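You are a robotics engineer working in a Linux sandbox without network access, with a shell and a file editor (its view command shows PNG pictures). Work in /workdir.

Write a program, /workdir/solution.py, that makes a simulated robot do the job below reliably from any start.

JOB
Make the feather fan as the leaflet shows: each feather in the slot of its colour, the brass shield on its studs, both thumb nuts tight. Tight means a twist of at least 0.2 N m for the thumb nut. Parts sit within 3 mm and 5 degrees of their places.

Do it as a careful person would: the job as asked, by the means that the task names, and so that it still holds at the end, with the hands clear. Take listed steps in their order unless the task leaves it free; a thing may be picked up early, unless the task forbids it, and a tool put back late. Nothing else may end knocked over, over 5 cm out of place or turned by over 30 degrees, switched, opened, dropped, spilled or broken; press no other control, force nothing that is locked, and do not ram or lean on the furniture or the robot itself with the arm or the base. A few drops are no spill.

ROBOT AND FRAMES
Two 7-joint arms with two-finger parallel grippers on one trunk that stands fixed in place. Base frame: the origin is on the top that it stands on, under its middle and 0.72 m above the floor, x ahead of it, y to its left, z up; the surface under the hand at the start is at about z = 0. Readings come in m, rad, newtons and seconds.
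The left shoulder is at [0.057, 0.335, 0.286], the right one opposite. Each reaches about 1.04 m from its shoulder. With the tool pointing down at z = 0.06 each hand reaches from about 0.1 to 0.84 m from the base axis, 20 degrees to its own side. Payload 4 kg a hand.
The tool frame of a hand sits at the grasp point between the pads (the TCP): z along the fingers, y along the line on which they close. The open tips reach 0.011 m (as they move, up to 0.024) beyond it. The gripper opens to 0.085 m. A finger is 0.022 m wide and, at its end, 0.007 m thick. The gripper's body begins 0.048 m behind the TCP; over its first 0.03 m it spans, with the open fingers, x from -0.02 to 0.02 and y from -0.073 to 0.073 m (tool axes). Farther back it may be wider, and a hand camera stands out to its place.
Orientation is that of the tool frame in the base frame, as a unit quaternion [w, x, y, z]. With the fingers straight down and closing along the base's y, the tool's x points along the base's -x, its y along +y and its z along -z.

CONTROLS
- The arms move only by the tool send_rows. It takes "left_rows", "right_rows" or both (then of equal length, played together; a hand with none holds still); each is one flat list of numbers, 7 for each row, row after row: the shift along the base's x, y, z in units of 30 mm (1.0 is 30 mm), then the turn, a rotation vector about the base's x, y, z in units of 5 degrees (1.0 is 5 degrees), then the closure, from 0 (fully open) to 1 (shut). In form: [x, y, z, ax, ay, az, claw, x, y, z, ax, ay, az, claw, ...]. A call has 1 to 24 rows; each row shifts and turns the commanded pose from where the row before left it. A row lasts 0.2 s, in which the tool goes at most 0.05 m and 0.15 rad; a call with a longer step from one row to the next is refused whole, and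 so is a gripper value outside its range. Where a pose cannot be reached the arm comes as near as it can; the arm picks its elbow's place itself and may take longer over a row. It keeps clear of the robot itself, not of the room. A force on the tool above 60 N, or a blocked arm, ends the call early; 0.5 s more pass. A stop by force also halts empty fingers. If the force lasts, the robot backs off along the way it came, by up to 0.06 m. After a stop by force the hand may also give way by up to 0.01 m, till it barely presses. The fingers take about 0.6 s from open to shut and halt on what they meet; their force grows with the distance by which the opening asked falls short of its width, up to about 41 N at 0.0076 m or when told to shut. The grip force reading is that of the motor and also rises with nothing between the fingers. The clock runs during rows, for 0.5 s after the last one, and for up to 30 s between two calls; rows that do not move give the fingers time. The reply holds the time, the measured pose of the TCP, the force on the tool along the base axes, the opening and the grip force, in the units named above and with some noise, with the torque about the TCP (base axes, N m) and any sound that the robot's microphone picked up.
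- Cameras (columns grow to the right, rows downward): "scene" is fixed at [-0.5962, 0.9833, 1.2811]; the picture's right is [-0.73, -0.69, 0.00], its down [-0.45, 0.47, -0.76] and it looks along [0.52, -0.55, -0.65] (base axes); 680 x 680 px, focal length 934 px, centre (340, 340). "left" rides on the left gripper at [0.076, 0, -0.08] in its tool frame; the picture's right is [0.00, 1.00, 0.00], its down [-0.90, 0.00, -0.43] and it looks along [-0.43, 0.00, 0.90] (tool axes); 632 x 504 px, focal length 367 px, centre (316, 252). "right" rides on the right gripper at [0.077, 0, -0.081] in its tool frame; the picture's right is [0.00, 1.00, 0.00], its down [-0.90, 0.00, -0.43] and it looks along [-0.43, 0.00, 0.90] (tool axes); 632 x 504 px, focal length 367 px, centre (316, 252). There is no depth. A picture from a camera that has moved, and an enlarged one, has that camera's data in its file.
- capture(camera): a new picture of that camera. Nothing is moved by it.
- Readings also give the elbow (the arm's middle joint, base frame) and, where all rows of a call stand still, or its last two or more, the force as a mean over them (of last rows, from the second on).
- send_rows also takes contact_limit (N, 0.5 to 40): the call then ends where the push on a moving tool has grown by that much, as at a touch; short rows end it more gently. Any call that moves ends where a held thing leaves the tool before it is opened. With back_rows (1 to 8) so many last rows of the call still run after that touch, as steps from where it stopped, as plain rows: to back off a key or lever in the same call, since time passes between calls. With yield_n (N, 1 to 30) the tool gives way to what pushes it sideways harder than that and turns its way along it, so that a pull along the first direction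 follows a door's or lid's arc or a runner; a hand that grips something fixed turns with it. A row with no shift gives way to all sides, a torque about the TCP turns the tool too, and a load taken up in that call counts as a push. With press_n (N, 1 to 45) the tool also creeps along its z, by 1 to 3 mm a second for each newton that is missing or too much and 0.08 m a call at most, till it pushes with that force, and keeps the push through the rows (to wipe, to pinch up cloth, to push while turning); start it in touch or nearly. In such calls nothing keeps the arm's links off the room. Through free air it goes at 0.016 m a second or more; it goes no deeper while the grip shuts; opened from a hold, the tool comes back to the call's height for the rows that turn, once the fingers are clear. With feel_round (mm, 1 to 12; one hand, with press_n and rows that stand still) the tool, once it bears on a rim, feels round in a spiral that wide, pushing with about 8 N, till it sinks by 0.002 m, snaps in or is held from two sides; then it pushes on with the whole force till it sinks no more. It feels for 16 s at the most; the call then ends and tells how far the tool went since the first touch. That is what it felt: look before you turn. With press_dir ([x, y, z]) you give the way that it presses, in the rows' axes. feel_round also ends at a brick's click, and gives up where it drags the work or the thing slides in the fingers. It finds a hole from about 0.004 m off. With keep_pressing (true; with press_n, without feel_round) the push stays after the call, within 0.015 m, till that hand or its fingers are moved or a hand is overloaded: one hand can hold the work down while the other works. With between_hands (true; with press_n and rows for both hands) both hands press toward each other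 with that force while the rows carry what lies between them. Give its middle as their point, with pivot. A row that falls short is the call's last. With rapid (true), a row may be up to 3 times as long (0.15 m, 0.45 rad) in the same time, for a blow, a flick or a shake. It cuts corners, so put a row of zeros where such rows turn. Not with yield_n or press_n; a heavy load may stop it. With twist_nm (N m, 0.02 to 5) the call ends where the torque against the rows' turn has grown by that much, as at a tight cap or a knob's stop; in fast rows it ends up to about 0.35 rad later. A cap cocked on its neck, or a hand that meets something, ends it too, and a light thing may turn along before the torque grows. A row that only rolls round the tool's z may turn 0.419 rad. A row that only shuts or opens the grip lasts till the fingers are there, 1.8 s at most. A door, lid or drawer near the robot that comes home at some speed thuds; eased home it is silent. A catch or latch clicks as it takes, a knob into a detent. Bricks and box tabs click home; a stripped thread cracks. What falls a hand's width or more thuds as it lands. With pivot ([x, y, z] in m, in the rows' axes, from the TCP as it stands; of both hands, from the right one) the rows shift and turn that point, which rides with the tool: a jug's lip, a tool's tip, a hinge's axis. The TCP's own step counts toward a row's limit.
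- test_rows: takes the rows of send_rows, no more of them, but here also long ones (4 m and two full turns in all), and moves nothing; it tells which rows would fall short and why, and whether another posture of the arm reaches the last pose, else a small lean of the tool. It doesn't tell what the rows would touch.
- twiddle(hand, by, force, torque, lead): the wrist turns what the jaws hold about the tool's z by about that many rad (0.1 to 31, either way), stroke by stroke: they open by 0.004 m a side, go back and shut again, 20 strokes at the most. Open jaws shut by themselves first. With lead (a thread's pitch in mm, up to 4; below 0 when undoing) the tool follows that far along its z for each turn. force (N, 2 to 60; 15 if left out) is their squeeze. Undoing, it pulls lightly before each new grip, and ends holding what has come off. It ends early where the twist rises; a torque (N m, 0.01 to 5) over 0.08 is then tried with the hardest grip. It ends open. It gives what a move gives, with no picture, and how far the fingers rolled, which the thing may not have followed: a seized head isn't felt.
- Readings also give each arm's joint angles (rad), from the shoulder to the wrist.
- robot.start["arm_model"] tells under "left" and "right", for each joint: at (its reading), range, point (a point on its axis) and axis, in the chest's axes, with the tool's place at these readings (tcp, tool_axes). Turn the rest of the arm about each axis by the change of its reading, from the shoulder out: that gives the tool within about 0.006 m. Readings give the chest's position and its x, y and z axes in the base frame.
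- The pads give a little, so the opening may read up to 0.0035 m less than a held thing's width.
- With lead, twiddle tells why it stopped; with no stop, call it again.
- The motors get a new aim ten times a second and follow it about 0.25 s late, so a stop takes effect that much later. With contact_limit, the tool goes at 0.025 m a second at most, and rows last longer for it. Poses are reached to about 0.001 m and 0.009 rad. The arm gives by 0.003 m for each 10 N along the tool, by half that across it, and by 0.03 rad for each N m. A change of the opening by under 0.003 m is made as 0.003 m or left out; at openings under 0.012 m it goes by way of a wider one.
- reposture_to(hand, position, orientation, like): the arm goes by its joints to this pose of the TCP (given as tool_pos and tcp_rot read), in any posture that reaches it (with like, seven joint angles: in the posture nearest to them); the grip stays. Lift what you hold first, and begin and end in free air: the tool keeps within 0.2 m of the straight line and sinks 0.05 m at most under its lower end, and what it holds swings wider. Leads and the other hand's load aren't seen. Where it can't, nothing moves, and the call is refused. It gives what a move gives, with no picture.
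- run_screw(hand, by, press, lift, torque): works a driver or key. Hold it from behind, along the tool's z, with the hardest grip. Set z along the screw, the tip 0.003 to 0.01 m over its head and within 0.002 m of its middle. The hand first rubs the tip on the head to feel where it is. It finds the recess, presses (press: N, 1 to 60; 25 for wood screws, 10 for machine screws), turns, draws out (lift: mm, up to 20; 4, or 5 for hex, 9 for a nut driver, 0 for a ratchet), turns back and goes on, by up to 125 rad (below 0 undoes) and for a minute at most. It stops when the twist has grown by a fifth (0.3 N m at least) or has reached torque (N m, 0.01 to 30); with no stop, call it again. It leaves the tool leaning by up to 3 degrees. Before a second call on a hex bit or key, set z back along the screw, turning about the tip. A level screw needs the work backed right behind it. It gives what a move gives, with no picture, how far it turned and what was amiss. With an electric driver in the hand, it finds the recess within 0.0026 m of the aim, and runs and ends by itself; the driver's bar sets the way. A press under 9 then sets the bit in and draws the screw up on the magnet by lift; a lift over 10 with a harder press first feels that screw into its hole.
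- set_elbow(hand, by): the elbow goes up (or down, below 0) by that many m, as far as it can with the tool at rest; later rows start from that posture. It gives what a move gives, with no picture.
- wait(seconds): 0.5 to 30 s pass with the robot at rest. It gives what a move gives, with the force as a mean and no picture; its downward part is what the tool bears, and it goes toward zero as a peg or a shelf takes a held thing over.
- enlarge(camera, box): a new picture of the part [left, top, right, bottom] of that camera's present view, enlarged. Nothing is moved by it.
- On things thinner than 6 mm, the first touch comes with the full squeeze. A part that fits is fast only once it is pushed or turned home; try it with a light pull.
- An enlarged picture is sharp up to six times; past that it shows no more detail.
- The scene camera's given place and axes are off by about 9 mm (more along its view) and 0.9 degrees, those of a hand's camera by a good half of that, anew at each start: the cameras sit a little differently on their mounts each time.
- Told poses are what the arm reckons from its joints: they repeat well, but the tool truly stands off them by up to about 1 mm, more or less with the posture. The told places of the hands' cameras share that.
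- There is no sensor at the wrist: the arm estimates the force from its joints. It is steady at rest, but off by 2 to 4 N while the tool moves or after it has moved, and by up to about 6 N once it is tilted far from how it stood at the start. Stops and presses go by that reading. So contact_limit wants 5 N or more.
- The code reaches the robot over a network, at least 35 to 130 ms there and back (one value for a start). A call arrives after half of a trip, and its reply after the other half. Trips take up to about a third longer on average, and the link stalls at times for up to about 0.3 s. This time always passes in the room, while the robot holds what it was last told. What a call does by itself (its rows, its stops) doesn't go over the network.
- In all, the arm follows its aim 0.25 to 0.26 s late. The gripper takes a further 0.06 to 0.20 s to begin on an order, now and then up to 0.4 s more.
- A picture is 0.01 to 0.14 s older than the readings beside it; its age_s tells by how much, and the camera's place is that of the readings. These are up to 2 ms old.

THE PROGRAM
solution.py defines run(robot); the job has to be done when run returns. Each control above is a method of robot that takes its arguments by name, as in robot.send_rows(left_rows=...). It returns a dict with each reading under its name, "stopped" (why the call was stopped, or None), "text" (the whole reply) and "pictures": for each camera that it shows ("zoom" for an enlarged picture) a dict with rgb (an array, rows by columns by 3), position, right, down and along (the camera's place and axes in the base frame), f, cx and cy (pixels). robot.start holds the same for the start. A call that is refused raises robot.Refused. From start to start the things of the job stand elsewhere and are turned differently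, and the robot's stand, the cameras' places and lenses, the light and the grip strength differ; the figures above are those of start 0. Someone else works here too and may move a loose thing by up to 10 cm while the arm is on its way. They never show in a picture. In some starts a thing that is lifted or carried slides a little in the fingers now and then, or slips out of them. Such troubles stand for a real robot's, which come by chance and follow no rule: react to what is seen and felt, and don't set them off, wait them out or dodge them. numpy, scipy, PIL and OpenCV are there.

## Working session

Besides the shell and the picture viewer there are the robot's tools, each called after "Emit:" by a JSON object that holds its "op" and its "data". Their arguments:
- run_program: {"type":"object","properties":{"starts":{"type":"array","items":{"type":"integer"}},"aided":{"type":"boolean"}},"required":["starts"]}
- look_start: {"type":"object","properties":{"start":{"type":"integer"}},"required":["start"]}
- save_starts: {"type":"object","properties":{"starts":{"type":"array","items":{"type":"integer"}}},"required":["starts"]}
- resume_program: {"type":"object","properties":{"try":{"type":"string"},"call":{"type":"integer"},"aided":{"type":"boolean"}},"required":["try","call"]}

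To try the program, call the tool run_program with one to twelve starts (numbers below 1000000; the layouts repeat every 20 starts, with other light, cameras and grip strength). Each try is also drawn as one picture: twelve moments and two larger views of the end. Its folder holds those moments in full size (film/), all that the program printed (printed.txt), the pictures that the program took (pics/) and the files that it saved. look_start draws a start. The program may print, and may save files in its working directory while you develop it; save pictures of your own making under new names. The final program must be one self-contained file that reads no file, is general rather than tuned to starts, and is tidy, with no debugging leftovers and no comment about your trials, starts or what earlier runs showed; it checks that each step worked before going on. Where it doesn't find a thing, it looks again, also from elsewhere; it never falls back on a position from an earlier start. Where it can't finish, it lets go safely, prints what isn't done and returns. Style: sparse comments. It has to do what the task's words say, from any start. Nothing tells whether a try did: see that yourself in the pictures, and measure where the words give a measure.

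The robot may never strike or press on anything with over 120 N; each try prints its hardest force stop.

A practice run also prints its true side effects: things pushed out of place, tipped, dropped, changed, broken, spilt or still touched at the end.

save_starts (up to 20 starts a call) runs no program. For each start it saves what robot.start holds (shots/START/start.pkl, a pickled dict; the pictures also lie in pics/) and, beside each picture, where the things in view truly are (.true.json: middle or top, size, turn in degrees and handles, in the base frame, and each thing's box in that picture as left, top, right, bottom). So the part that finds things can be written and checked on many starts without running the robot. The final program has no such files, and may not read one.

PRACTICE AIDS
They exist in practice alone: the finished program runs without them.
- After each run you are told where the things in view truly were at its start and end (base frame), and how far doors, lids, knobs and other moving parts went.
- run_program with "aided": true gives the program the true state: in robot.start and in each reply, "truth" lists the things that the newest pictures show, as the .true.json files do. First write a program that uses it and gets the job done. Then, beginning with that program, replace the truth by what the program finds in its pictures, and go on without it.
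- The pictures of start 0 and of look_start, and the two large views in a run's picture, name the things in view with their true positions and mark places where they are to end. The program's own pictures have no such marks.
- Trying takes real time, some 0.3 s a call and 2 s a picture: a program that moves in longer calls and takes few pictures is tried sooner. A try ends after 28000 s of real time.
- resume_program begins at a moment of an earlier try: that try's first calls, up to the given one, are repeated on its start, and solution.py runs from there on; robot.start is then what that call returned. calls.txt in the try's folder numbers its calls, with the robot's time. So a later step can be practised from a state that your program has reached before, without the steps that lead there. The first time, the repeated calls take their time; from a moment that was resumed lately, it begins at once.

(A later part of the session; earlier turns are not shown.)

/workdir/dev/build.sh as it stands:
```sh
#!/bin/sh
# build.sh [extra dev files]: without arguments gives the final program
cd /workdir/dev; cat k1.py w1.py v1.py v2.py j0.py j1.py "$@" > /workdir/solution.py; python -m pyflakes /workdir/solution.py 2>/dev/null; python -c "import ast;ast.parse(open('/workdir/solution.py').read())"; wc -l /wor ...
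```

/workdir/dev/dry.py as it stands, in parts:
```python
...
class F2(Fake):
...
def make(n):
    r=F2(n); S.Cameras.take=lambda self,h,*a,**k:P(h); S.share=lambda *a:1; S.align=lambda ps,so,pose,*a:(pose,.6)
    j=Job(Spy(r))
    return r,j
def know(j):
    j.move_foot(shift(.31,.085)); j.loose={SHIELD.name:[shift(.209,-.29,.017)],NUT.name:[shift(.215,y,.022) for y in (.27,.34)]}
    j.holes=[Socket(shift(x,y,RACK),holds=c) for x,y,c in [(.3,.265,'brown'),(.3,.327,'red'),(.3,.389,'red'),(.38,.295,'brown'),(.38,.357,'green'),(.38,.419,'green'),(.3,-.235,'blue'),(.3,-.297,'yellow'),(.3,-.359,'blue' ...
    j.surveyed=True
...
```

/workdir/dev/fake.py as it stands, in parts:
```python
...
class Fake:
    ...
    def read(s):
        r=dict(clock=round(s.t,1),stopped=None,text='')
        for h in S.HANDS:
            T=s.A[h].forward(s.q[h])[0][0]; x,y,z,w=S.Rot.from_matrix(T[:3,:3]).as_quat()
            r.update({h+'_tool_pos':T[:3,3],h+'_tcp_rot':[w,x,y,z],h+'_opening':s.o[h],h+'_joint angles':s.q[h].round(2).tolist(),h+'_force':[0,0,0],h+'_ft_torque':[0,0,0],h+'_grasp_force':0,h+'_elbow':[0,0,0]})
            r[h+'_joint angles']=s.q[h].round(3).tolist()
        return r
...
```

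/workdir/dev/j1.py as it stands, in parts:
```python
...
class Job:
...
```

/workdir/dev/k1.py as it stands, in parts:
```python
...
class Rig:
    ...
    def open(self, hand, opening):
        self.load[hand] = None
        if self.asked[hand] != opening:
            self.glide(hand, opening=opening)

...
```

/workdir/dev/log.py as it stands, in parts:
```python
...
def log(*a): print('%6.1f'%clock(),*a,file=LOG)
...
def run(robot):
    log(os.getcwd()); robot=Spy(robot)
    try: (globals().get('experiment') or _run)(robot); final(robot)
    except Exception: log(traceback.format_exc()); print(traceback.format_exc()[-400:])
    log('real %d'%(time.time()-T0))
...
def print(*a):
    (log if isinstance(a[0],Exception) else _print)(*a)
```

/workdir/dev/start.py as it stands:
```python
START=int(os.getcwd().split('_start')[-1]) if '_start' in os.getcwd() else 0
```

Emit:
{"op": "run_program", "data": {"starts": [43,44,45,46,47,48,49,50,51,52,53,54], "aided": true}}

```text
start 43: the program crashed; ended at 0 s after 0 calls; force stops 0; side effects: none; picture: runs/022_start43/film.png
truly, at the start (base frame, m): marble fan foot middle [0.31, 0.085, 0.045], turned -90.0 degrees; red feather middle [0.3, 0.389, 0.098], turned -90.0 degrees; green feather middle [0.38, 0.419, 0.098], turned -90.0 degrees; brown feather middle [0.3, 0.265, 0.098], turned -90.0 degrees; brown feather middle [0.38, 0.295, 0.098], turned -90.0 degrees; green feather middle [0.38, 0.357, 0.098], turned -90.0 degrees; red feather middle [0.3, 0.327, 0.098], turned -90.0 degrees; yellow feather middle [0.38, -0.265, 0.076], turned -90.0 degrees; blue feather middle [0.3, -0.235, 0.076], turned -90.0 degrees; white feather middle [0.38, -0.327, 0.076], turned -90.0 degrees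; blue feather middle [0.3, -0.359, 0.076], turned -90.0 degrees; yellow feather middle [0.3, -0.297, 0.076], turned -90.0 degrees; brass shield middle [0.215, -0.29, 0.044], turned -90.0 degrees; thumb nut middle [0.215, 0.27, 0.016], turned -90.0 degrees; thumb nut middle [0.215, 0.34, 0.016], turned -90.0 degrees; feather fan leaflet middle [0.602, -0.313, 0.133], turned -91.0 degrees
truly, at the end (base frame, m): marble fan foot middle [0.31, 0.085, 0.045], turned -90.0 degrees; red feather middle [0.3, 0.389, 0.098], turned -90.0 degrees; green feather middle [0.38, 0.419, 0.098], turned -90.0 degrees; brown feather middle [0.3, 0.265, 0.098], turned -90.0 degrees; brown feather middle [0.38, 0.295, 0.098], turned -90.0 degrees; green feather middle [0.38, 0.357, 0.098], turned -90.0 degrees; red feather middle [0.3, 0.327, 0.098], turned -90.0 degrees; yellow feather middle [0.38, -0.265, 0.076], turned -90.0 degrees; blue feather middle [0.3, -0.235, 0.076], turned -90.0 degrees; white feather middle [0.38, -0.327, 0.076], turned -90.0 degrees; blue feather middle [0.3, -0.359, 0.076], turned -90.0 degrees; yellow feather middle [0.3, -0.297, 0.076], turned -90.0 degrees; brass shield middle [0.215, -0.29, 0.044], turned -90.0 degrees; thumb nut middle [0.215, 0.27, 0.016], turned -90.0 degrees; thumb nut middle [0.215, 0.34, 0.016], turned -90.0 degrees; feather fan leaflet middle [0.602, -0.313, 0.133], turned -91.0 degrees
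Traceback (most recent call last):
  File "solution.py", line 1580, in run
    log(os.getcwd()); robot=Spy(robot)
    ~~~^^^^^^^^^^^^^
  File "solution.py", line 1488, in log
    def log(*a): print('%6.1f'%clock(),*a,file=LOG)
                 ~~~~~^^^^^^^^^^^^^^^^^^^^^^^^^^^^^
TypeError: print() got an unexpected keyword argument 'file'

start 44: the program crashed; ended at 0 s after 0 calls; force stops 0; side effects: none; picture: runs/022_start44/film.png
truly, at the start (base frame, m): marble fan foot middle [0.31, 0.085, 0.045], turned -90.0 degrees; red feather middle [0.3, 0.389, 0.098], turned -90.0 degrees; green feather middle [0.38, 0.419, 0.098], turned -90.0 degrees; brown feather middle [0.3, 0.265, 0.098], turned -90.0 degrees; brown feather middle [0.38, 0.295, 0.098], turned -90.0 degrees; green feather middle [0.38, 0.357, 0.098], turned -90.0 degrees; red feather middle [0.3, 0.327, 0.098], turned -90.0 degrees; yellow feather middle [0.38, -0.265, 0.076], turned -90.0 degrees; blue feather middle [0.3, -0.235, 0.076], turned -90.0 degrees; white feather middle [0.38, -0.327, 0.076], turned -90.0 degrees; blue feather middle [0.3, -0.359, 0.076], turned -90.0 degrees; yellow feather middle [0.3, -0.297, 0.076], turned -90.0 degrees; brass shield middle [0.215, -0.29, 0.044], turned -90.0 degrees; thumb nut middle [0.215, 0.27, 0.016], turned -90.0 degrees; thumb nut middle [0.215, 0.34, 0.016], turned -90.0 degrees; feather fan leaflet middle [0.595, -0.3, 0.133], turned -90.0 degrees
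truly, at the end (base frame, m): marble fan foot middle [0.31, 0.085, 0.045], turned -90.0 degrees; red feather middle [0.3, 0.389, 0.098], turned -90.0 degrees; green feather middle [0.38, 0.419, 0.098], turned -90.0 degrees; brown feather middle [0.3, 0.265, 0.098], turned -90.0 degrees; brown feather middle [0.38, 0.295, 0.098], turned -90.0 degrees; green feather middle [0.38, 0.357, 0.098], turned -90.0 degrees; red feather middle [0.3, 0.327, 0.098], turned -90.0 degrees; yellow feather middle [0.38, -0.265, 0.076], turned -90.0 degrees; blue feather middle [0.3, -0.235, 0.076], turned -90.0 degrees; white feather middle [0.38, -0.327, 0.076], turned -90.0 degrees; blue feather middle [0.3, -0.359, 0.076], turned -90.0 degrees; yellow feather middle [0.3, -0.297, 0.076], turned -90.0 degrees; brass shield middle [0.215, -0.29, 0.044], turned -90.0 degrees; thumb nut middle [0.215, 0.27, 0.016], turned -90.0 degrees; thumb nut middle [0.215, 0.34, 0.016], turned -90.0 degrees; feather fan leaflet middle [0.595, -0.3, 0.133], turned -90.0 degrees
Traceback (most recent call last):
  File "solution.py", line 1580, in run
    log(os.getcwd()); robot=Spy(robot)
    ~~~^^^^^^^^^^^^^
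  File "solution.py", line 1488, in log
    def log(*a): print('%6.1f'%clock(),*a,file=LOG)
                 ~~~~~^^^^^^^^^^^^^^^^^^^^^^^^^^^^^
TypeError: print() got an unexpected keyword argument 'file'

start 45: the program crashed; ended at 0 s after 0 calls; force stops 0; side effects: none; picture: runs/022_start45/film.png
truly, at the start (base frame, m): marble fan foot middle [0.31, 0.085, 0.045], turned -90.0 degrees; red feather middle [0.3, 0.389, 0.098], turned -90.0 degrees; green feather middle [0.38, 0.419, 0.098], turned -90.0 degrees; brown feather middle [0.3, 0.265, 0.098], turned -90.0 degrees; brown feather middle [0.38, 0.295, 0.098], turned -90.0 degrees; green feather middle [0.38, 0.357, 0.098], turned -90.0 degrees; red feather middle [0.3, 0.327, 0.098], turned -90.0 degrees; yellow feather middle [0.38, -0.265, 0.076], turned -90.0 degrees; blue feather middle [0.3, -0.235, 0.076], turned -90.0 degrees; white feather middle [0.38, -0.327, 0.076], turned -90.0 degrees; blue feather middle [0.3, -0.359, 0.076], turned -90.0 degrees; yellow feather middle [0.3, -0.297, 0.076], turned -90.0 degrees; brass shield middle [0.215, -0.29, 0.044], turned -90.0 degrees; thumb nut middle [0.215, 0.27, 0.016], turned -90.0 degrees; thumb nut middle [0.215, 0.34, 0.016], turned -90.0 degrees; feather fan leaflet middle [0.595, -0.3, 0.133], turned -90.0 degrees
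truly, at the end (base frame, m): marble fan foot middle [0.31, 0.085, 0.045], turned -90.0 degrees; red feather middle [0.3, 0.389, 0.098], turned -90.0 degrees; green feather middle [0.38, 0.419, 0.098], turned -90.0 degrees; brown feather middle [0.3, 0.265, 0.098], turned -90.0 degrees; brown feather middle [0.38, 0.295, 0.098], turned -90.0 degrees; green feather middle [0.38, 0.357, 0.098], turned -90.0 degrees; red feather middle [0.3, 0.327, 0.098], turned -90.0 degrees; yellow feather middle [0.38, -0.265, 0.076], turned -90.0 degrees; blue feather middle [0.3, -0.235, 0.076], turned -90.0 degrees; white feather middle [0.38, -0.327, 0.076], turned -90.0 degrees; blue feather middle [0.3, -0.359, 0.076], turned -90.0 degrees; yellow feather middle [0.3, -0.297, 0.076], turned -90.0 degrees; brass shield middle [0.215, -0.29, 0.044], turned -90.0 degrees; thumb nut middle [0.215, 0.27, 0.016], turned -90.0 degrees; thumb nut middle [0.215, 0.34, 0.016], turned -90.0 degrees; feather fan leaflet middle [0.595, -0.3, 0.133], turned -90.0 degrees
Traceback (most recent call last):
  File "solution.py", line 1580, in run
    log(os.getcwd()); robot=Spy(robot)
    ~~~^^^^^^^^^^^^^
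  File "solution.py", line 1488, in log
    def log(*a): print('%6.1f'%clock(),*a,file=LOG)
                 ~~~~~^^^^^^^^^^^^^^^^^^^^^^^^^^^^^
TypeError: print() got an unexpected keyword argument 'file'

start 46: the program crashed; ended at 0 s after 0 calls; force stops 0; side effects: none; picture: runs/022_start46/film.png
truly, at the start (base frame, m): marble fan foot middle [0.31, 0.085, 0.045], turned -90.0 degrees; red feather middle [0.3, 0.389, 0.098], turned -90.0 degrees; green feather middle [0.38, 0.419, 0.098], turned -90.0 degrees; brown feather middle [0.3, 0.265, 0.098], turned -90.0 degrees; brown feather middle [0.38, 0.295, 0.098], turned -90.0 degrees; green feather middle [0.38, 0.357, 0.098], turned -90.0 degrees; red feather middle [0.3, 0.327, 0.098], turned -90.0 degrees; yellow feather middle [0.38, -0.265, 0.076], turned -90.0 degrees; blue feather middle [0.3, -0.235, 0.076], turned -90.0 degrees; white feather middle [0.38, -0.327, 0.076], turned -90.0 degrees; blue feather middle [0.3, -0.359, 0.076], turned -90.0 degrees; yellow feather middle [0.3, -0.297, 0.076], turned -90.0 degrees; brass shield middle [0.215, -0.29, 0.044], turned -90.0 degrees; thumb nut middle [0.215, 0.27, 0.016], turned -90.0 degrees; thumb nut middle [0.215, 0.34, 0.016], turned -90.0 degrees; feather fan leaflet middle [0.595, -0.3, 0.133], turned -90.0 degrees
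truly, at the end (base frame, m): marble fan foot middle [0.31, 0.085, 0.045], turned -90.0 degrees; red feather middle [0.3, 0.389, 0.098], turned -90.0 degrees; green feather middle [0.38, 0.419, 0.098], turned -90.0 degrees; brown feather middle [0.3, 0.265, 0.098], turned -90.0 degrees; brown feather middle [0.38, 0.295, 0.098], turned -90.0 degrees; green feather middle [0.38, 0.357, 0.098], turned -90.0 degrees; red feather middle [0.3, 0.327, 0.098], turned -90.0 degrees; yellow feather middle [0.38, -0.265, 0.076], turned -90.0 degrees; blue feather middle [0.3, -0.235, 0.076], turned -90.0 degrees; white feather middle [0.38, -0.327, 0.076], turned -90.0 degrees; blue feather middle [0.3, -0.359, 0.076], turned -90.0 degrees; yellow feather middle [0.3, -0.297, 0.076], turned -90.0 degrees; brass shield middle [0.215, -0.29, 0.044], turned -90.0 degrees; thumb nut middle [0.215, 0.27, 0.016], turned -90.0 degrees; thumb nut middle [0.215, 0.34, 0.016], turned -90.0 degrees; feather fan leaflet middle [0.595, -0.3, 0.133], turned -90.0 degrees
Traceback (most recent call last):
  File "solution.py", line 1580, in run
    log(os.getcwd()); robot=Spy(robot)
    ~~~^^^^^^^^^^^^^
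  File "solution.py", line 1488, in log
    def log(*a): print('%6.1f'%clock(),*a,file=LOG)
                 ~~~~~^^^^^^^^^^^^^^^^^^^^^^^^^^^^^
TypeError: print() got an unexpected keyword argument 'file'

start 47: the program crashed; ended at 0 s after 0 calls; force stops 0; side effects: none; picture: runs/022_start47/film.png
truly, at the start (base frame, m): marble fan foot middle [0.31, 0.085, 0.045], turned -90.0 degrees; red feather middle [0.3, 0.389, 0.098], turned -90.0 degrees; green feather middle [0.38, 0.419, 0.098], turned -90.0 degrees; brown feather middle [0.3, 0.265, 0.098], turned -90.0 degrees; brown feather middle [0.38, 0.295, 0.098], turned -90.0 degrees; green feather middle [0.38, 0.357, 0.098], turned -90.0 degrees; red feather middle [0.3, 0.327, 0.098], turned -90.0 degrees; yellow feather middle [0.38, -0.265, 0.076], turned -90.0 degrees; blue feather middle [0.3, -0.235, 0.076], turned -90.0 degrees; white feather middle [0.38, -0.327, 0.076], turned -90.0 degrees; blue feather middle [0.3, -0.359, 0.076], turned -90.0 degrees; yellow feather middle [0.3, -0.297, 0.076], turned -90.0 degrees; brass shield middle [0.215, -0.29, 0.044], turned -90.0 degrees; thumb nut middle [0.215, 0.27, 0.016], turned -90.0 degrees; thumb nut middle [0.215, 0.34, 0.016], turned -90.0 degrees; feather fan leaflet middle [0.595, -0.3, 0.133], turned -90.0 degrees
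truly, at the end (base frame, m): marble fan foot middle [0.31, 0.085, 0.045], turned -90.0 degrees; red feather middle [0.3, 0.389, 0.098], turned -90.0 degrees; green feather middle [0.38, 0.419, 0.098], turned -90.0 degrees; brown feather middle [0.3, 0.265, 0.098], turned -90.0 degrees; brown feather middle [0.38, 0.295, 0.098], turned -90.0 degrees; green feather middle [0.38, 0.357, 0.098], turned -90.0 degrees; red feather middle [0.3, 0.327, 0.098], turned -90.0 degrees; yellow feather middle [0.38, -0.265, 0.076], turned -90.0 degrees; blue feather middle [0.3, -0.235, 0.076], turned -90.0 degrees; white feather middle [0.38, -0.327, 0.076], turned -90.0 degrees; blue feather middle [0.3, -0.359, 0.076], turned -90.0 degrees; yellow feather middle [0.3, -0.297, 0.076], turned -90.0 degrees; brass shield middle [0.215, -0.29, 0.044], turned -90.0 degrees; thumb nut middle [0.215, 0.27, 0.016], turned -90.0 degrees; thumb nut middle [0.215, 0.34, 0.016], turned -90.0 degrees; feather fan leaflet middle [0.595, -0.3, 0.133], turned -90.0 degrees
Traceback (most recent call last):
  File "solution.py", line 1580, in run
    log(os.getcwd()); robot=Spy(robot)
    ~~~^^^^^^^^^^^^^
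  File "solution.py", line 1488, in log
    def log(*a): print('%6.1f'%clock(),*a,file=LOG)
                 ~~~~~^^^^^^^^^^^^^^^^^^^^^^^^^^^^^
TypeError: print() got an unexpected keyword argument 'file'

start 48: the program crashed; ended at 0 s after 0 calls; force stops 0; side effects: none; picture: runs/022_start48/film.png
truly, at the start (base frame, m): marble fan foot middle [0.31, 0.085, 0.045], turned -90.0 degrees; red feather middle [0.3, 0.389, 0.098], turned -90.0 degrees; green feather middle [0.38, 0.419, 0.098], turned -90.0 degrees; brown feather middle [0.3, 0.265, 0.098], turned -90.0 degrees; brown feather middle [0.38, 0.295, 0.098], turned -90.0 degrees; green feather middle [0.38, 0.357, 0.098], turned -90.0 degrees; red feather middle [0.3, 0.327, 0.098], turned -90.0 degrees; yellow feather middle [0.38, -0.265, 0.076], turned -90.0 degrees; blue feather middle [0.3, -0.235, 0.076], turned -90.0 degrees; white feather middle [0.38, -0.327, 0.076], turned -90.0 degrees; blue feather middle [0.3, -0.359, 0.076], turned -90.0 degrees; yellow feather middle [0.3, -0.297, 0.076], turned -90.0 degrees; brass shield middle [0.215, -0.29, 0.044], turned -90.0 degrees; thumb nut middle [0.215, 0.27, 0.016], turned -90.0 degrees; thumb nut middle [0.215, 0.34, 0.016], turned -90.0 degrees; feather fan leaflet middle [0.595, -0.3, 0.133], turned -90.0 degrees
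truly, at the end (base frame, m): marble fan foot middle [0.31, 0.085, 0.045], turned -90.0 degrees; red feather middle [0.3, 0.389, 0.098], turned -90.0 degrees; green feather middle [0.38, 0.419, 0.098], turned -90.0 degrees; brown feather middle [0.3, 0.265, 0.098], turned -90.0 degrees; brown feather middle [0.38, 0.295, 0.098], turned -90.0 degrees; green feather middle [0.38, 0.357, 0.098], turned -90.0 degrees; red feather middle [0.3, 0.327, 0.098], turned -90.0 degrees; yellow feather middle [0.38, -0.265, 0.076], turned -90.0 degrees; blue feather middle [0.3, -0.235, 0.076], turned -90.0 degrees; white feather middle [0.38, -0.327, 0.076], turned -90.0 degrees; blue feather middle [0.3, -0.359, 0.076], turned -90.0 degrees; yellow feather middle [0.3, -0.297, 0.076], turned -90.0 degrees; brass shield middle [0.215, -0.29, 0.044], turned -90.0 degrees; thumb nut middle [0.215, 0.27, 0.016], turned -90.0 degrees; thumb nut middle [0.215, 0.34, 0.016], turned -90.0 degrees; feather fan leaflet middle [0.595, -0.3, 0.133], turned -90.0 degrees
Traceback (most recent call last):
  File "solution.py", line 1580, in run
    log(os.getcwd()); robot=Spy(robot)
    ~~~^^^^^^^^^^^^^
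  File "solution.py", line 1488, in log
    def log(*a): print('%6.1f'%clock(),*a,file=LOG)
                 ~~~~~^^^^^^^^^^^^^^^^^^^^^^^^^^^^^
TypeError: print() got an unexpected keyword argument 'file'

start 49: the program crashed; ended at 0 s after 0 calls; force stops 0; side effects: none; picture: runs/022_start49/film.png
truly, at the start (base frame, m): marble fan foot middle [0.31, 0.085, 0.045], turned -90.0 degrees; red feather middle [0.3, 0.389, 0.098], turned -90.0 degrees; green feather middle [0.38, 0.419, 0.098], turned -90.0 degrees; brown feather middle [0.3, 0.265, 0.098], turned -90.0 degrees; brown feather middle [0.38, 0.295, 0.098], turned -90.0 degrees; green feather middle [0.38, 0.357, 0.098], turned -90.0 degrees; red feather middle [0.3, 0.327, 0.098], turned -90.0 degrees; yellow feather middle [0.38, -0.265, 0.076], turned -90.0 degrees; blue feather middle [0.3, -0.235, 0.076], turned -90.0 degrees; white feather middle [0.38, -0.327, 0.076], turned -90.0 degrees; blue feather middle [0.3, -0.359, 0.076], turned -90.0 degrees; yellow feather middle [0.3, -0.297, 0.076], turned -90.0 degrees; brass shield middle [0.215, -0.29, 0.044], turned -90.0 degrees; thumb nut middle [0.215, 0.27, 0.016], turned -90.0 degrees; thumb nut middle [0.215, 0.34, 0.016], turned -90.0 degrees; feather fan leaflet middle [0.595, -0.3, 0.133], turned -90.0 degrees
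truly, at the end (base frame, m): marble fan foot middle [0.31, 0.085, 0.045], turned -90.0 degrees; red feather middle [0.3, 0.389, 0.098], turned -90.0 degrees; green feather middle [0.38, 0.419, 0.098], turned -90.0 degrees; brown feather middle [0.3, 0.265, 0.098], turned -90.0 degrees; brown feather middle [0.38, 0.295, 0.098], turned -90.0 degrees; green feather middle [0.38, 0.357, 0.098], turned -90.0 degrees; red feather middle [0.3, 0.327, 0.098], turned -90.0 degrees; yellow feather middle [0.38, -0.265, 0.076], turned -90.0 degrees; blue feather middle [0.3, -0.235, 0.076], turned -90.0 degrees; white feather middle [0.38, -0.327, 0.076], turned -90.0 degrees; blue feather middle [0.3, -0.359, 0.076], turned -90.0 degrees; yellow feather middle [0.3, -0.297, 0.076], turned -90.0 degrees; brass shield middle [0.215, -0.29, 0.044], turned -90.0 degrees; thumb nut middle [0.215, 0.27, 0.016], turned -90.0 degrees; thumb nut middle [0.215, 0.34, 0.016], turned -90.0 degrees; feather fan leaflet middle [0.595, -0.3, 0.133], turned -90.0 degrees
Traceback (most recent call last):
  File "solution.py", line 1580, in run
    log(os.getcwd()); robot=Spy(robot)
    ~~~^^^^^^^^^^^^^
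  File "solution.py", line 1488, in log
    def log(*a): print('%6.1f'%clock(),*a,file=LOG)
                 ~~~~~^^^^^^^^^^^^^^^^^^^^^^^^^^^^^
TypeError: print() got an unexpected keyword argument 'file'

start 50: the program crashed; ended at 0 s after 0 calls; force stops 0; side effects: none; picture: runs/022_start50/film.png
truly, at the start (base frame, m): marble fan foot middle [0.31, 0.085, 0.045], turned -90.0 degrees; red feather middle [0.3, 0.389, 0.098], turned -90.0 degrees; green feather middle [0.38, 0.419, 0.098], turned -90.0 degrees; brown feather middle [0.3, 0.265, 0.098], turned -90.0 degrees; brown feather middle [0.38, 0.295, 0.098], turned -90.0 degrees; green feather middle [0.38, 0.357, 0.098], turned -90.0 degrees; red feather middle [0.3, 0.327, 0.098], turned -90.0 degrees; yellow feather middle [0.38, -0.265, 0.076], turned -90.0 degrees; blue feather middle [0.3, -0.235, 0.076], turned -90.0 degrees; white feather middle [0.38, -0.327, 0.076], turned -90.0 degrees; blue feather middle [0.3, -0.359, 0.076], turned -90.0 degrees; yellow feather middle [0.3, -0.297, 0.076], turned -90.0 degrees; brass shield middle [0.215, -0.29, 0.044], turned -90.0 degrees; thumb nut middle [0.215, 0.27, 0.016], turned -90.0 degrees; thumb nut middle [0.215, 0.34, 0.016], turned -90.0 degrees; feather fan leaflet middle [0.595, -0.3, 0.133], turned -90.0 degrees
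truly, at the end (base frame, m): marble fan foot middle [0.31, 0.085, 0.045], turned -90.0 degrees; red feather middle [0.3, 0.389, 0.098], turned -90.0 degrees; green feather middle [0.38, 0.419, 0.098], turned -90.0 degrees; brown feather middle [0.3, 0.265, 0.098], turned -90.0 degrees; brown feather middle [0.38, 0.295, 0.098], turned -90.0 degrees; green feather middle [0.38, 0.357, 0.098], turned -90.0 degrees; red feather middle [0.3, 0.327, 0.098], turned -90.0 degrees; yellow feather middle [0.38, -0.265, 0.076], turned -90.0 degrees; blue feather middle [0.3, -0.235, 0.076], turned -90.0 degrees; white feather middle [0.38, -0.327, 0.076], turned -90.0 degrees; blue feather middle [0.3, -0.359, 0.076], turned -90.0 degrees; yellow feather middle [0.3, -0.297, 0.076], turned -90.0 degrees; brass shield middle [0.215, -0.29, 0.044], turned -90.0 degrees; thumb nut middle [0.215, 0.27, 0.016], turned -90.0 degrees; thumb nut middle [0.215, 0.34, 0.016], turned -90.0 degrees; feather fan leaflet middle [0.595, -0.3, 0.133], turned -90.0 degrees
Traceback (most recent call last):
  File "solution.py", line 1580, in run
    log(os.getcwd()); robot=Spy(robot)
    ~~~^^^^^^^^^^^^^
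  File "solution.py", line 1488, in log
    def log(*a): print('%6.1f'%clock(),*a,file=LOG)
                 ~~~~~^^^^^^^^^^^^^^^^^^^^^^^^^^^^^
TypeError: print() got an unexpected keyword argument 'file'

start 51: the program crashed; ended at 0 s after 0 calls; force stops 0; side effects: none; picture: runs/022_start51/film.png
truly, at the start (base frame, m): marble fan foot middle [0.31, 0.085, 0.045], turned -90.0 degrees; red feather middle [0.3, 0.389, 0.098], turned -90.0 degrees; green feather middle [0.38, 0.419, 0.098], turned -90.0 degrees; brown feather middle [0.3, 0.265, 0.098], turned -90.0 degrees; brown feather middle [0.38, 0.295, 0.098], turned -90.0 degrees; green feather middle [0.38, 0.357, 0.098], turned -90.0 degrees; red feather middle [0.3, 0.327, 0.098], turned -90.0 degrees; yellow feather middle [0.38, -0.265, 0.076], turned -90.0 degrees; blue feather middle [0.3, -0.235, 0.076], turned -90.0 degrees; white feather middle [0.38, -0.327, 0.076], turned -90.0 degrees; blue feather middle [0.3, -0.359, 0.076], turned -90.0 degrees; yellow feather middle [0.3, -0.297, 0.076], turned -90.0 degrees; brass shield middle [0.215, -0.29, 0.044], turned -90.0 degrees; thumb nut middle [0.215, 0.27, 0.016], turned -90.0 degrees; thumb nut middle [0.215, 0.34, 0.016], turned -90.0 degrees; feather fan leaflet middle [0.595, -0.3, 0.133], turned -90.0 degrees
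truly, at the end (base frame, m): marble fan foot middle [0.31, 0.085, 0.045], turned -90.0 degrees; red feather middle [0.3, 0.389, 0.098], turned -90.0 degrees; green feather middle [0.38, 0.419, 0.098], turned -90.0 degrees; brown feather middle [0.3, 0.265, 0.098], turned -90.0 degrees; brown feather middle [0.38, 0.295, 0.098], turned -90.0 degrees; green feather middle [0.38, 0.357, 0.098], turned -90.0 degrees; red feather middle [0.3, 0.327, 0.098], turned -90.0 degrees; yellow feather middle [0.38, -0.265, 0.076], turned -90.0 degrees; blue feather middle [0.3, -0.235, 0.076], turned -90.0 degrees; white feather middle [0.38, -0.327, 0.076], turned -90.0 degrees; blue feather middle [0.3, -0.359, 0.076], turned -90.0 degrees; yellow feather middle [0.3, -0.297, 0.076], turned -90.0 degrees; brass shield middle [0.215, -0.29, 0.044], turned -90.0 degrees; thumb nut middle [0.215, 0.27, 0.016], turned -90.0 degrees; thumb nut middle [0.215, 0.34, 0.016], turned -90.0 degrees; feather fan leaflet middle [0.595, -0.3, 0.133], turned -90.0 degrees
Traceback (most recent call last):
  File "solution.py", line 1580, in run
    log(os.getcwd()); robot=Spy(robot)
    ~~~^^^^^^^^^^^^^
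  File "solution.py", line 1488, in log
    def log(*a): print('%6.1f'%clock(),*a,file=LOG)
                 ~~~~~^^^^^^^^^^^^^^^^^^^^^^^^^^^^^
TypeError: print() got an unexpected keyword argument 'file'

start 52: the program crashed; ended at 0 s after 0 calls; force stops 0; side effects: none; picture: runs/022_start52/film.png
truly, at the start (base frame, m): marble fan foot middle [0.31, 0.085, 0.045], turned -90.0 degrees; red feather middle [0.3, 0.389, 0.098], turned -90.0 degrees; green feather middle [0.38, 0.419, 0.098], turned -90.0 degrees; brown feather middle [0.3, 0.265, 0.098], turned -90.0 degrees; brown feather middle [0.38, 0.295, 0.098], turned -90.0 degrees; green feather middle [0.38, 0.357, 0.098], turned -90.0 degrees; red feather middle [0.3, 0.327, 0.098], turned -90.0 degrees; yellow feather middle [0.38, -0.265, 0.076], turned -90.0 degrees; blue feather middle [0.3, -0.235, 0.076], turned -90.0 degrees; white feather middle [0.38, -0.327, 0.076], turned -90.0 degrees; blue feather middle [0.3, -0.359, 0.076], turned -90.0 degrees; yellow feather middle [0.3, -0.297, 0.076], turned -90.0 degrees; brass shield middle [0.215, -0.29, 0.044], turned -90.0 degrees; thumb nut middle [0.215, 0.27, 0.016], turned -90.0 degrees; thumb nut middle [0.215, 0.34, 0.016], turned -90.0 degrees; feather board middle [0.33, 0.0, 0.016], turned -90.0 degrees
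truly, at the end (base frame, m): marble fan foot middle [0.31, 0.085, 0.045], turned -90.0 degrees; red feather middle [0.3, 0.389, 0.098], turned -90.0 degrees; green feather middle [0.38, 0.419, 0.098], turned -90.0 degrees; brown feather middle [0.3, 0.265, 0.098], turned -90.0 degrees; brown feather middle [0.38, 0.295, 0.098], turned -90.0 degrees; green feather middle [0.38, 0.357, 0.098], turned -90.0 degrees; red feather middle [0.3, 0.327, 0.098], turned -90.0 degrees; yellow feather middle [0.38, -0.265, 0.076], turned -90.0 degrees; blue feather middle [0.3, -0.235, 0.076], turned -90.0 degrees; white feather middle [0.38, -0.327, 0.076], turned -90.0 degrees; blue feather middle [0.3, -0.359, 0.076], turned -90.0 degrees; yellow feather middle [0.3, -0.297, 0.076], turned -90.0 degrees; brass shield middle [0.215, -0.29, 0.044], turned -90.0 degrees; thumb nut middle [0.215, 0.27, 0.016], turned -90.0 degrees; thumb nut middle [0.215, 0.34, 0.016], turned -90.0 degrees; feather board middle [0.33, 0.0, 0.016], turned -90.0 degrees
Traceback (most recent call last):
  File "solution.py", line 1580, in run
    log(os.getcwd()); robot=Spy(robot)
    ~~~^^^^^^^^^^^^^
  File "solution.py", line 1488, in log
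    def log(*a): print('%6.1f'%clock(),*a,file=LOG)
                 ~~~~~^^^^^^^^^^^^^^^^^^^^^^^^^^^^^
TypeError: print() got an unexpected keyword argument 'file'

start 53: the program crashed; ended at 0 s after 0 calls; force stops 0; side effects: none; picture: runs/022_start53/film.png
truly, at the start (base frame, m): marble fan foot middle [0.31, 0.085, 0.045], turned -90.0 degrees; red feather middle [0.3, 0.389, 0.098], turned -90.0 degrees; green feather middle [0.38, 0.419, 0.098], turned -90.0 degrees; brown feather middle [0.3, 0.265, 0.098], turned -90.0 degrees; brown feather middle [0.38, 0.295, 0.098], turned -90.0 degrees; green feather middle [0.38, 0.357, 0.098], turned -90.0 degrees; red feather middle [0.3, 0.327, 0.098], turned -90.0 degrees; yellow feather middle [0.38, -0.265, 0.076], turned -90.0 degrees; blue feather middle [0.3, -0.235, 0.076], turned -90.0 degrees; white feather middle [0.38, -0.327, 0.076], turned -90.0 degrees; blue feather middle [0.3, -0.359, 0.076], turned -90.0 degrees; yellow feather middle [0.3, -0.297, 0.076], turned -90.0 degrees; brass shield middle [0.215, -0.29, 0.044], turned -90.0 degrees; thumb nut middle [0.215, 0.27, 0.016], turned -90.0 degrees; thumb nut middle [0.215, 0.34, 0.016], turned -90.0 degrees; feather fan leaflet middle [0.595, -0.3, 0.133], turned -90.0 degrees
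truly, at the end (base frame, m): marble fan foot middle [0.31, 0.085, 0.045], turned -90.0 degrees; red feather middle [0.3, 0.389, 0.098], turned -90.0 degrees; green feather middle [0.38, 0.419, 0.098], turned -90.0 degrees; brown feather middle [0.3, 0.265, 0.098], turned -90.0 degrees; brown feather middle [0.38, 0.295, 0.098], turned -90.0 degrees; green feather middle [0.38, 0.357, 0.098], turned -90.0 degrees; red feather middle [0.3, 0.327, 0.098], turned -90.0 degrees; yellow feather middle [0.38, -0.265, 0.076], turned -90.0 degrees; blue feather middle [0.3, -0.235, 0.076], turned -90.0 degrees; white feather middle [0.38, -0.327, 0.076], turned -90.0 degrees; blue feather middle [0.3, -0.359, 0.076], turned -90.0 degrees; yellow feather middle [0.3, -0.297, 0.076], turned -90.0 degrees; brass shield middle [0.215, -0.29, 0.044], turned -90.0 degrees; thumb nut middle [0.215, 0.27, 0.016], turned -90.0 degrees; thumb nut middle [0.215, 0.34, 0.016], turned -90.0 degrees; feather fan leaflet middle [0.595, -0.3, 0.133], turned -90.0 degrees
Traceback (most recent call last):
  File "solution.py", line 1580, in run
    log(os.getcwd()); robot=Spy(robot)
    ~~~^^^^^^^^^^^^^
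  File "solution.py", line 1488, in log
    def log(*a): print('%6.1f'%clock(),*a,file=LOG)
                 ~~~~~^^^^^^^^^^^^^^^^^^^^^^^^^^^^^
TypeError: print() got an unexpected keyword argument 'file'

start 54: the program crashed; ended at 0 s after 0 calls; force stops 0; side effects: none; picture: runs/022_start54/film.png
truly, at the start (base frame, m): marble fan foot middle [0.31, 0.085, 0.045], turned -90.0 degrees; red feather middle [0.3, 0.389, 0.098], turned -90.0 degrees; green feather middle [0.38, 0.419, 0.098], turned -90.0 degrees; brown feather middle [0.3, 0.265, 0.098], turned -90.0 degrees; brown feather middle [0.38, 0.295, 0.098], turned -90.0 degrees; green feather middle [0.38, 0.357, 0.098], turned -90.0 degrees; red feather middle [0.3, 0.327, 0.098], turned -90.0 degrees; yellow feather middle [0.38, -0.265, 0.076], turned -90.0 degrees; blue feather middle [0.3, -0.235, 0.076], turned -90.0 degrees; white feather middle [0.38, -0.327, 0.076], turned -90.0 degrees; blue feather middle [0.3, -0.359, 0.076], turned -90.0 degrees; yellow feather middle [0.3, -0.297, 0.076], turned -90.0 degrees; brass shield middle [0.215, -0.29, 0.044], turned -90.0 degrees; thumb nut middle [0.215, 0.27, 0.016], turned -90.0 degrees; thumb nut middle [0.215, 0.34, 0.016], turned -90.0 degrees; feather fan leaflet middle [0.595, -0.3, 0.133], turned -90.0 degrees
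truly, at the end (base frame, m): marble fan foot middle [0.31, 0.085, 0.045], turned -90.0 degrees; red feather middle [0.3, 0.389, 0.098], turned -90.0 degrees; green feather middle [0.38, 0.419, 0.098], turned -90.0 degrees; brown feather middle [0.3, 0.265, 0.098], turned -90.0 degrees; brown feather middle [0.38, 0.295, 0.098], turned -90.0 degrees; green feather middle [0.38, 0.357, 0.098], turned -90.0 degrees; red feather middle [0.3, 0.327, 0.098], turned -90.0 degrees; yellow feather middle [0.38, -0.265, 0.076], turned -90.0 degrees; blue feather middle [0.3, -0.235, 0.076], turned -90.0 degrees; white feather middle [0.38, -0.327, 0.076], turned -90.0 degrees; blue feather middle [0.3, -0.359, 0.076], turned -90.0 degrees; yellow feather middle [0.3, -0.297, 0.076], turned -90.0 degrees; brass shield middle [0.215, -0.29, 0.044], turned -90.0 degrees; thumb nut middle [0.215, 0.27, 0.016], turned -90.0 degrees; thumb nut middle [0.215, 0.34, 0.016], turned -90.0 degrees; feather fan leaflet middle [0.595, -0.3, 0.133], turned -90.0 degrees
Traceback (most recent call last):
  File "solution.py", line 1580, in run
    log(os.getcwd()); robot=Spy(robot)
    ~~~^^^^^^^^^^^^^
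  File "solution.py", line 1488, in log
    def log(*a): print('%6.1f'%clock(),*a,file=LOG)
                 ~~~~~^^^^^^^^^^^^^^^^^^^^^^^^^^^^^
TypeError: print() got an unexpected keyword argument 'file'
```

```bash
cd /workdir/dev && sed -i "s/^def log(\*a): print(/import builtins\ndef log(*a): builtins.print(/" log.py && ./build.sh log.py start.py e22.py && cat > dry2.py <<'E'
"""smoke test of a dev build: dry2.py START"""
import sys
exec(open('/workdir/dev/dry.py').read().split("if __name__")[0])
r,j=make(0); S.START=int(sys.argv[1])
S.Job.survey=lambda self:know(self); S.Job.sight_dots=lambda self,*a:(self.foot,.5)
def rec(self,colour):
    h=[h for h in self.holes if not h.holds][0]; h.holds=colour
S.Job.recover=rec
F2.capture=lambda s,**k:{'truth':[]}
S.run(r); print(open('/tmp/f/log.txt').read()[-1500:])
E
timeout 500 python dry2.py 43 | tail -30 | cut -c1-150; grep -c FORCED /tmp/f/log.txt
```

```text
1622 /workdir/solution.py
 405.5 ## blue [300.0, -359.0] -> [300.0, 265.0] left (-105, 42) call 209 real 35
 417.9    seized left (-105, 42) 0.0117 0
 421.1    route left 2 0.73 m 2.3 rad x 0.27-0.32 z<0.29 q6 0.6 1.3
 424.0 @@ FORCED DROP at [289.  -37.6 257.2  10.4 -32.4 -21.8]
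 433.8    search find_hole<sight_socket shade [('0.00', 294, 259, 32)]
 433.8    held unseen o 0.0117
 438.8    IN u=-3.0
 442.6    DONE unseen
 442.6 ## blue [300.0, 265.0] -> -16 right (15, 35) call 225 real 41
 457.1    seized right (15, 35) 0.0117 0
 460.3    route right 2 0.25 m 1.0 rad x 0.25-0.28 z<0.21 q6 0.9 0.8
 461.1 @@ FORCED DROP at [276.3 231.3 119.4   1.4   0.6  -1.5]
 467.3    held unseen o 0.0117
 472.3    IN u=-3.0
 476.1    DONE unseen
 476.1 # let_go call 242 real 42
 485.9 END -40 red unseen
 485.9 END -24 green unseen
 485.9 END -8 brown unseen
 485.9 END 8 brown unseen
 485.9 END 24 green unseen
 485.9 END 40 red unseen
 485.9 END -32 yellow unseen
 485.9 END -16 blue unseen
 485.9 END 0 white unseen
 485.9 END 16 blue unseen
 485.9 END 32 yellow unseen
 485.9 END []
 485.9 real 42

7
```

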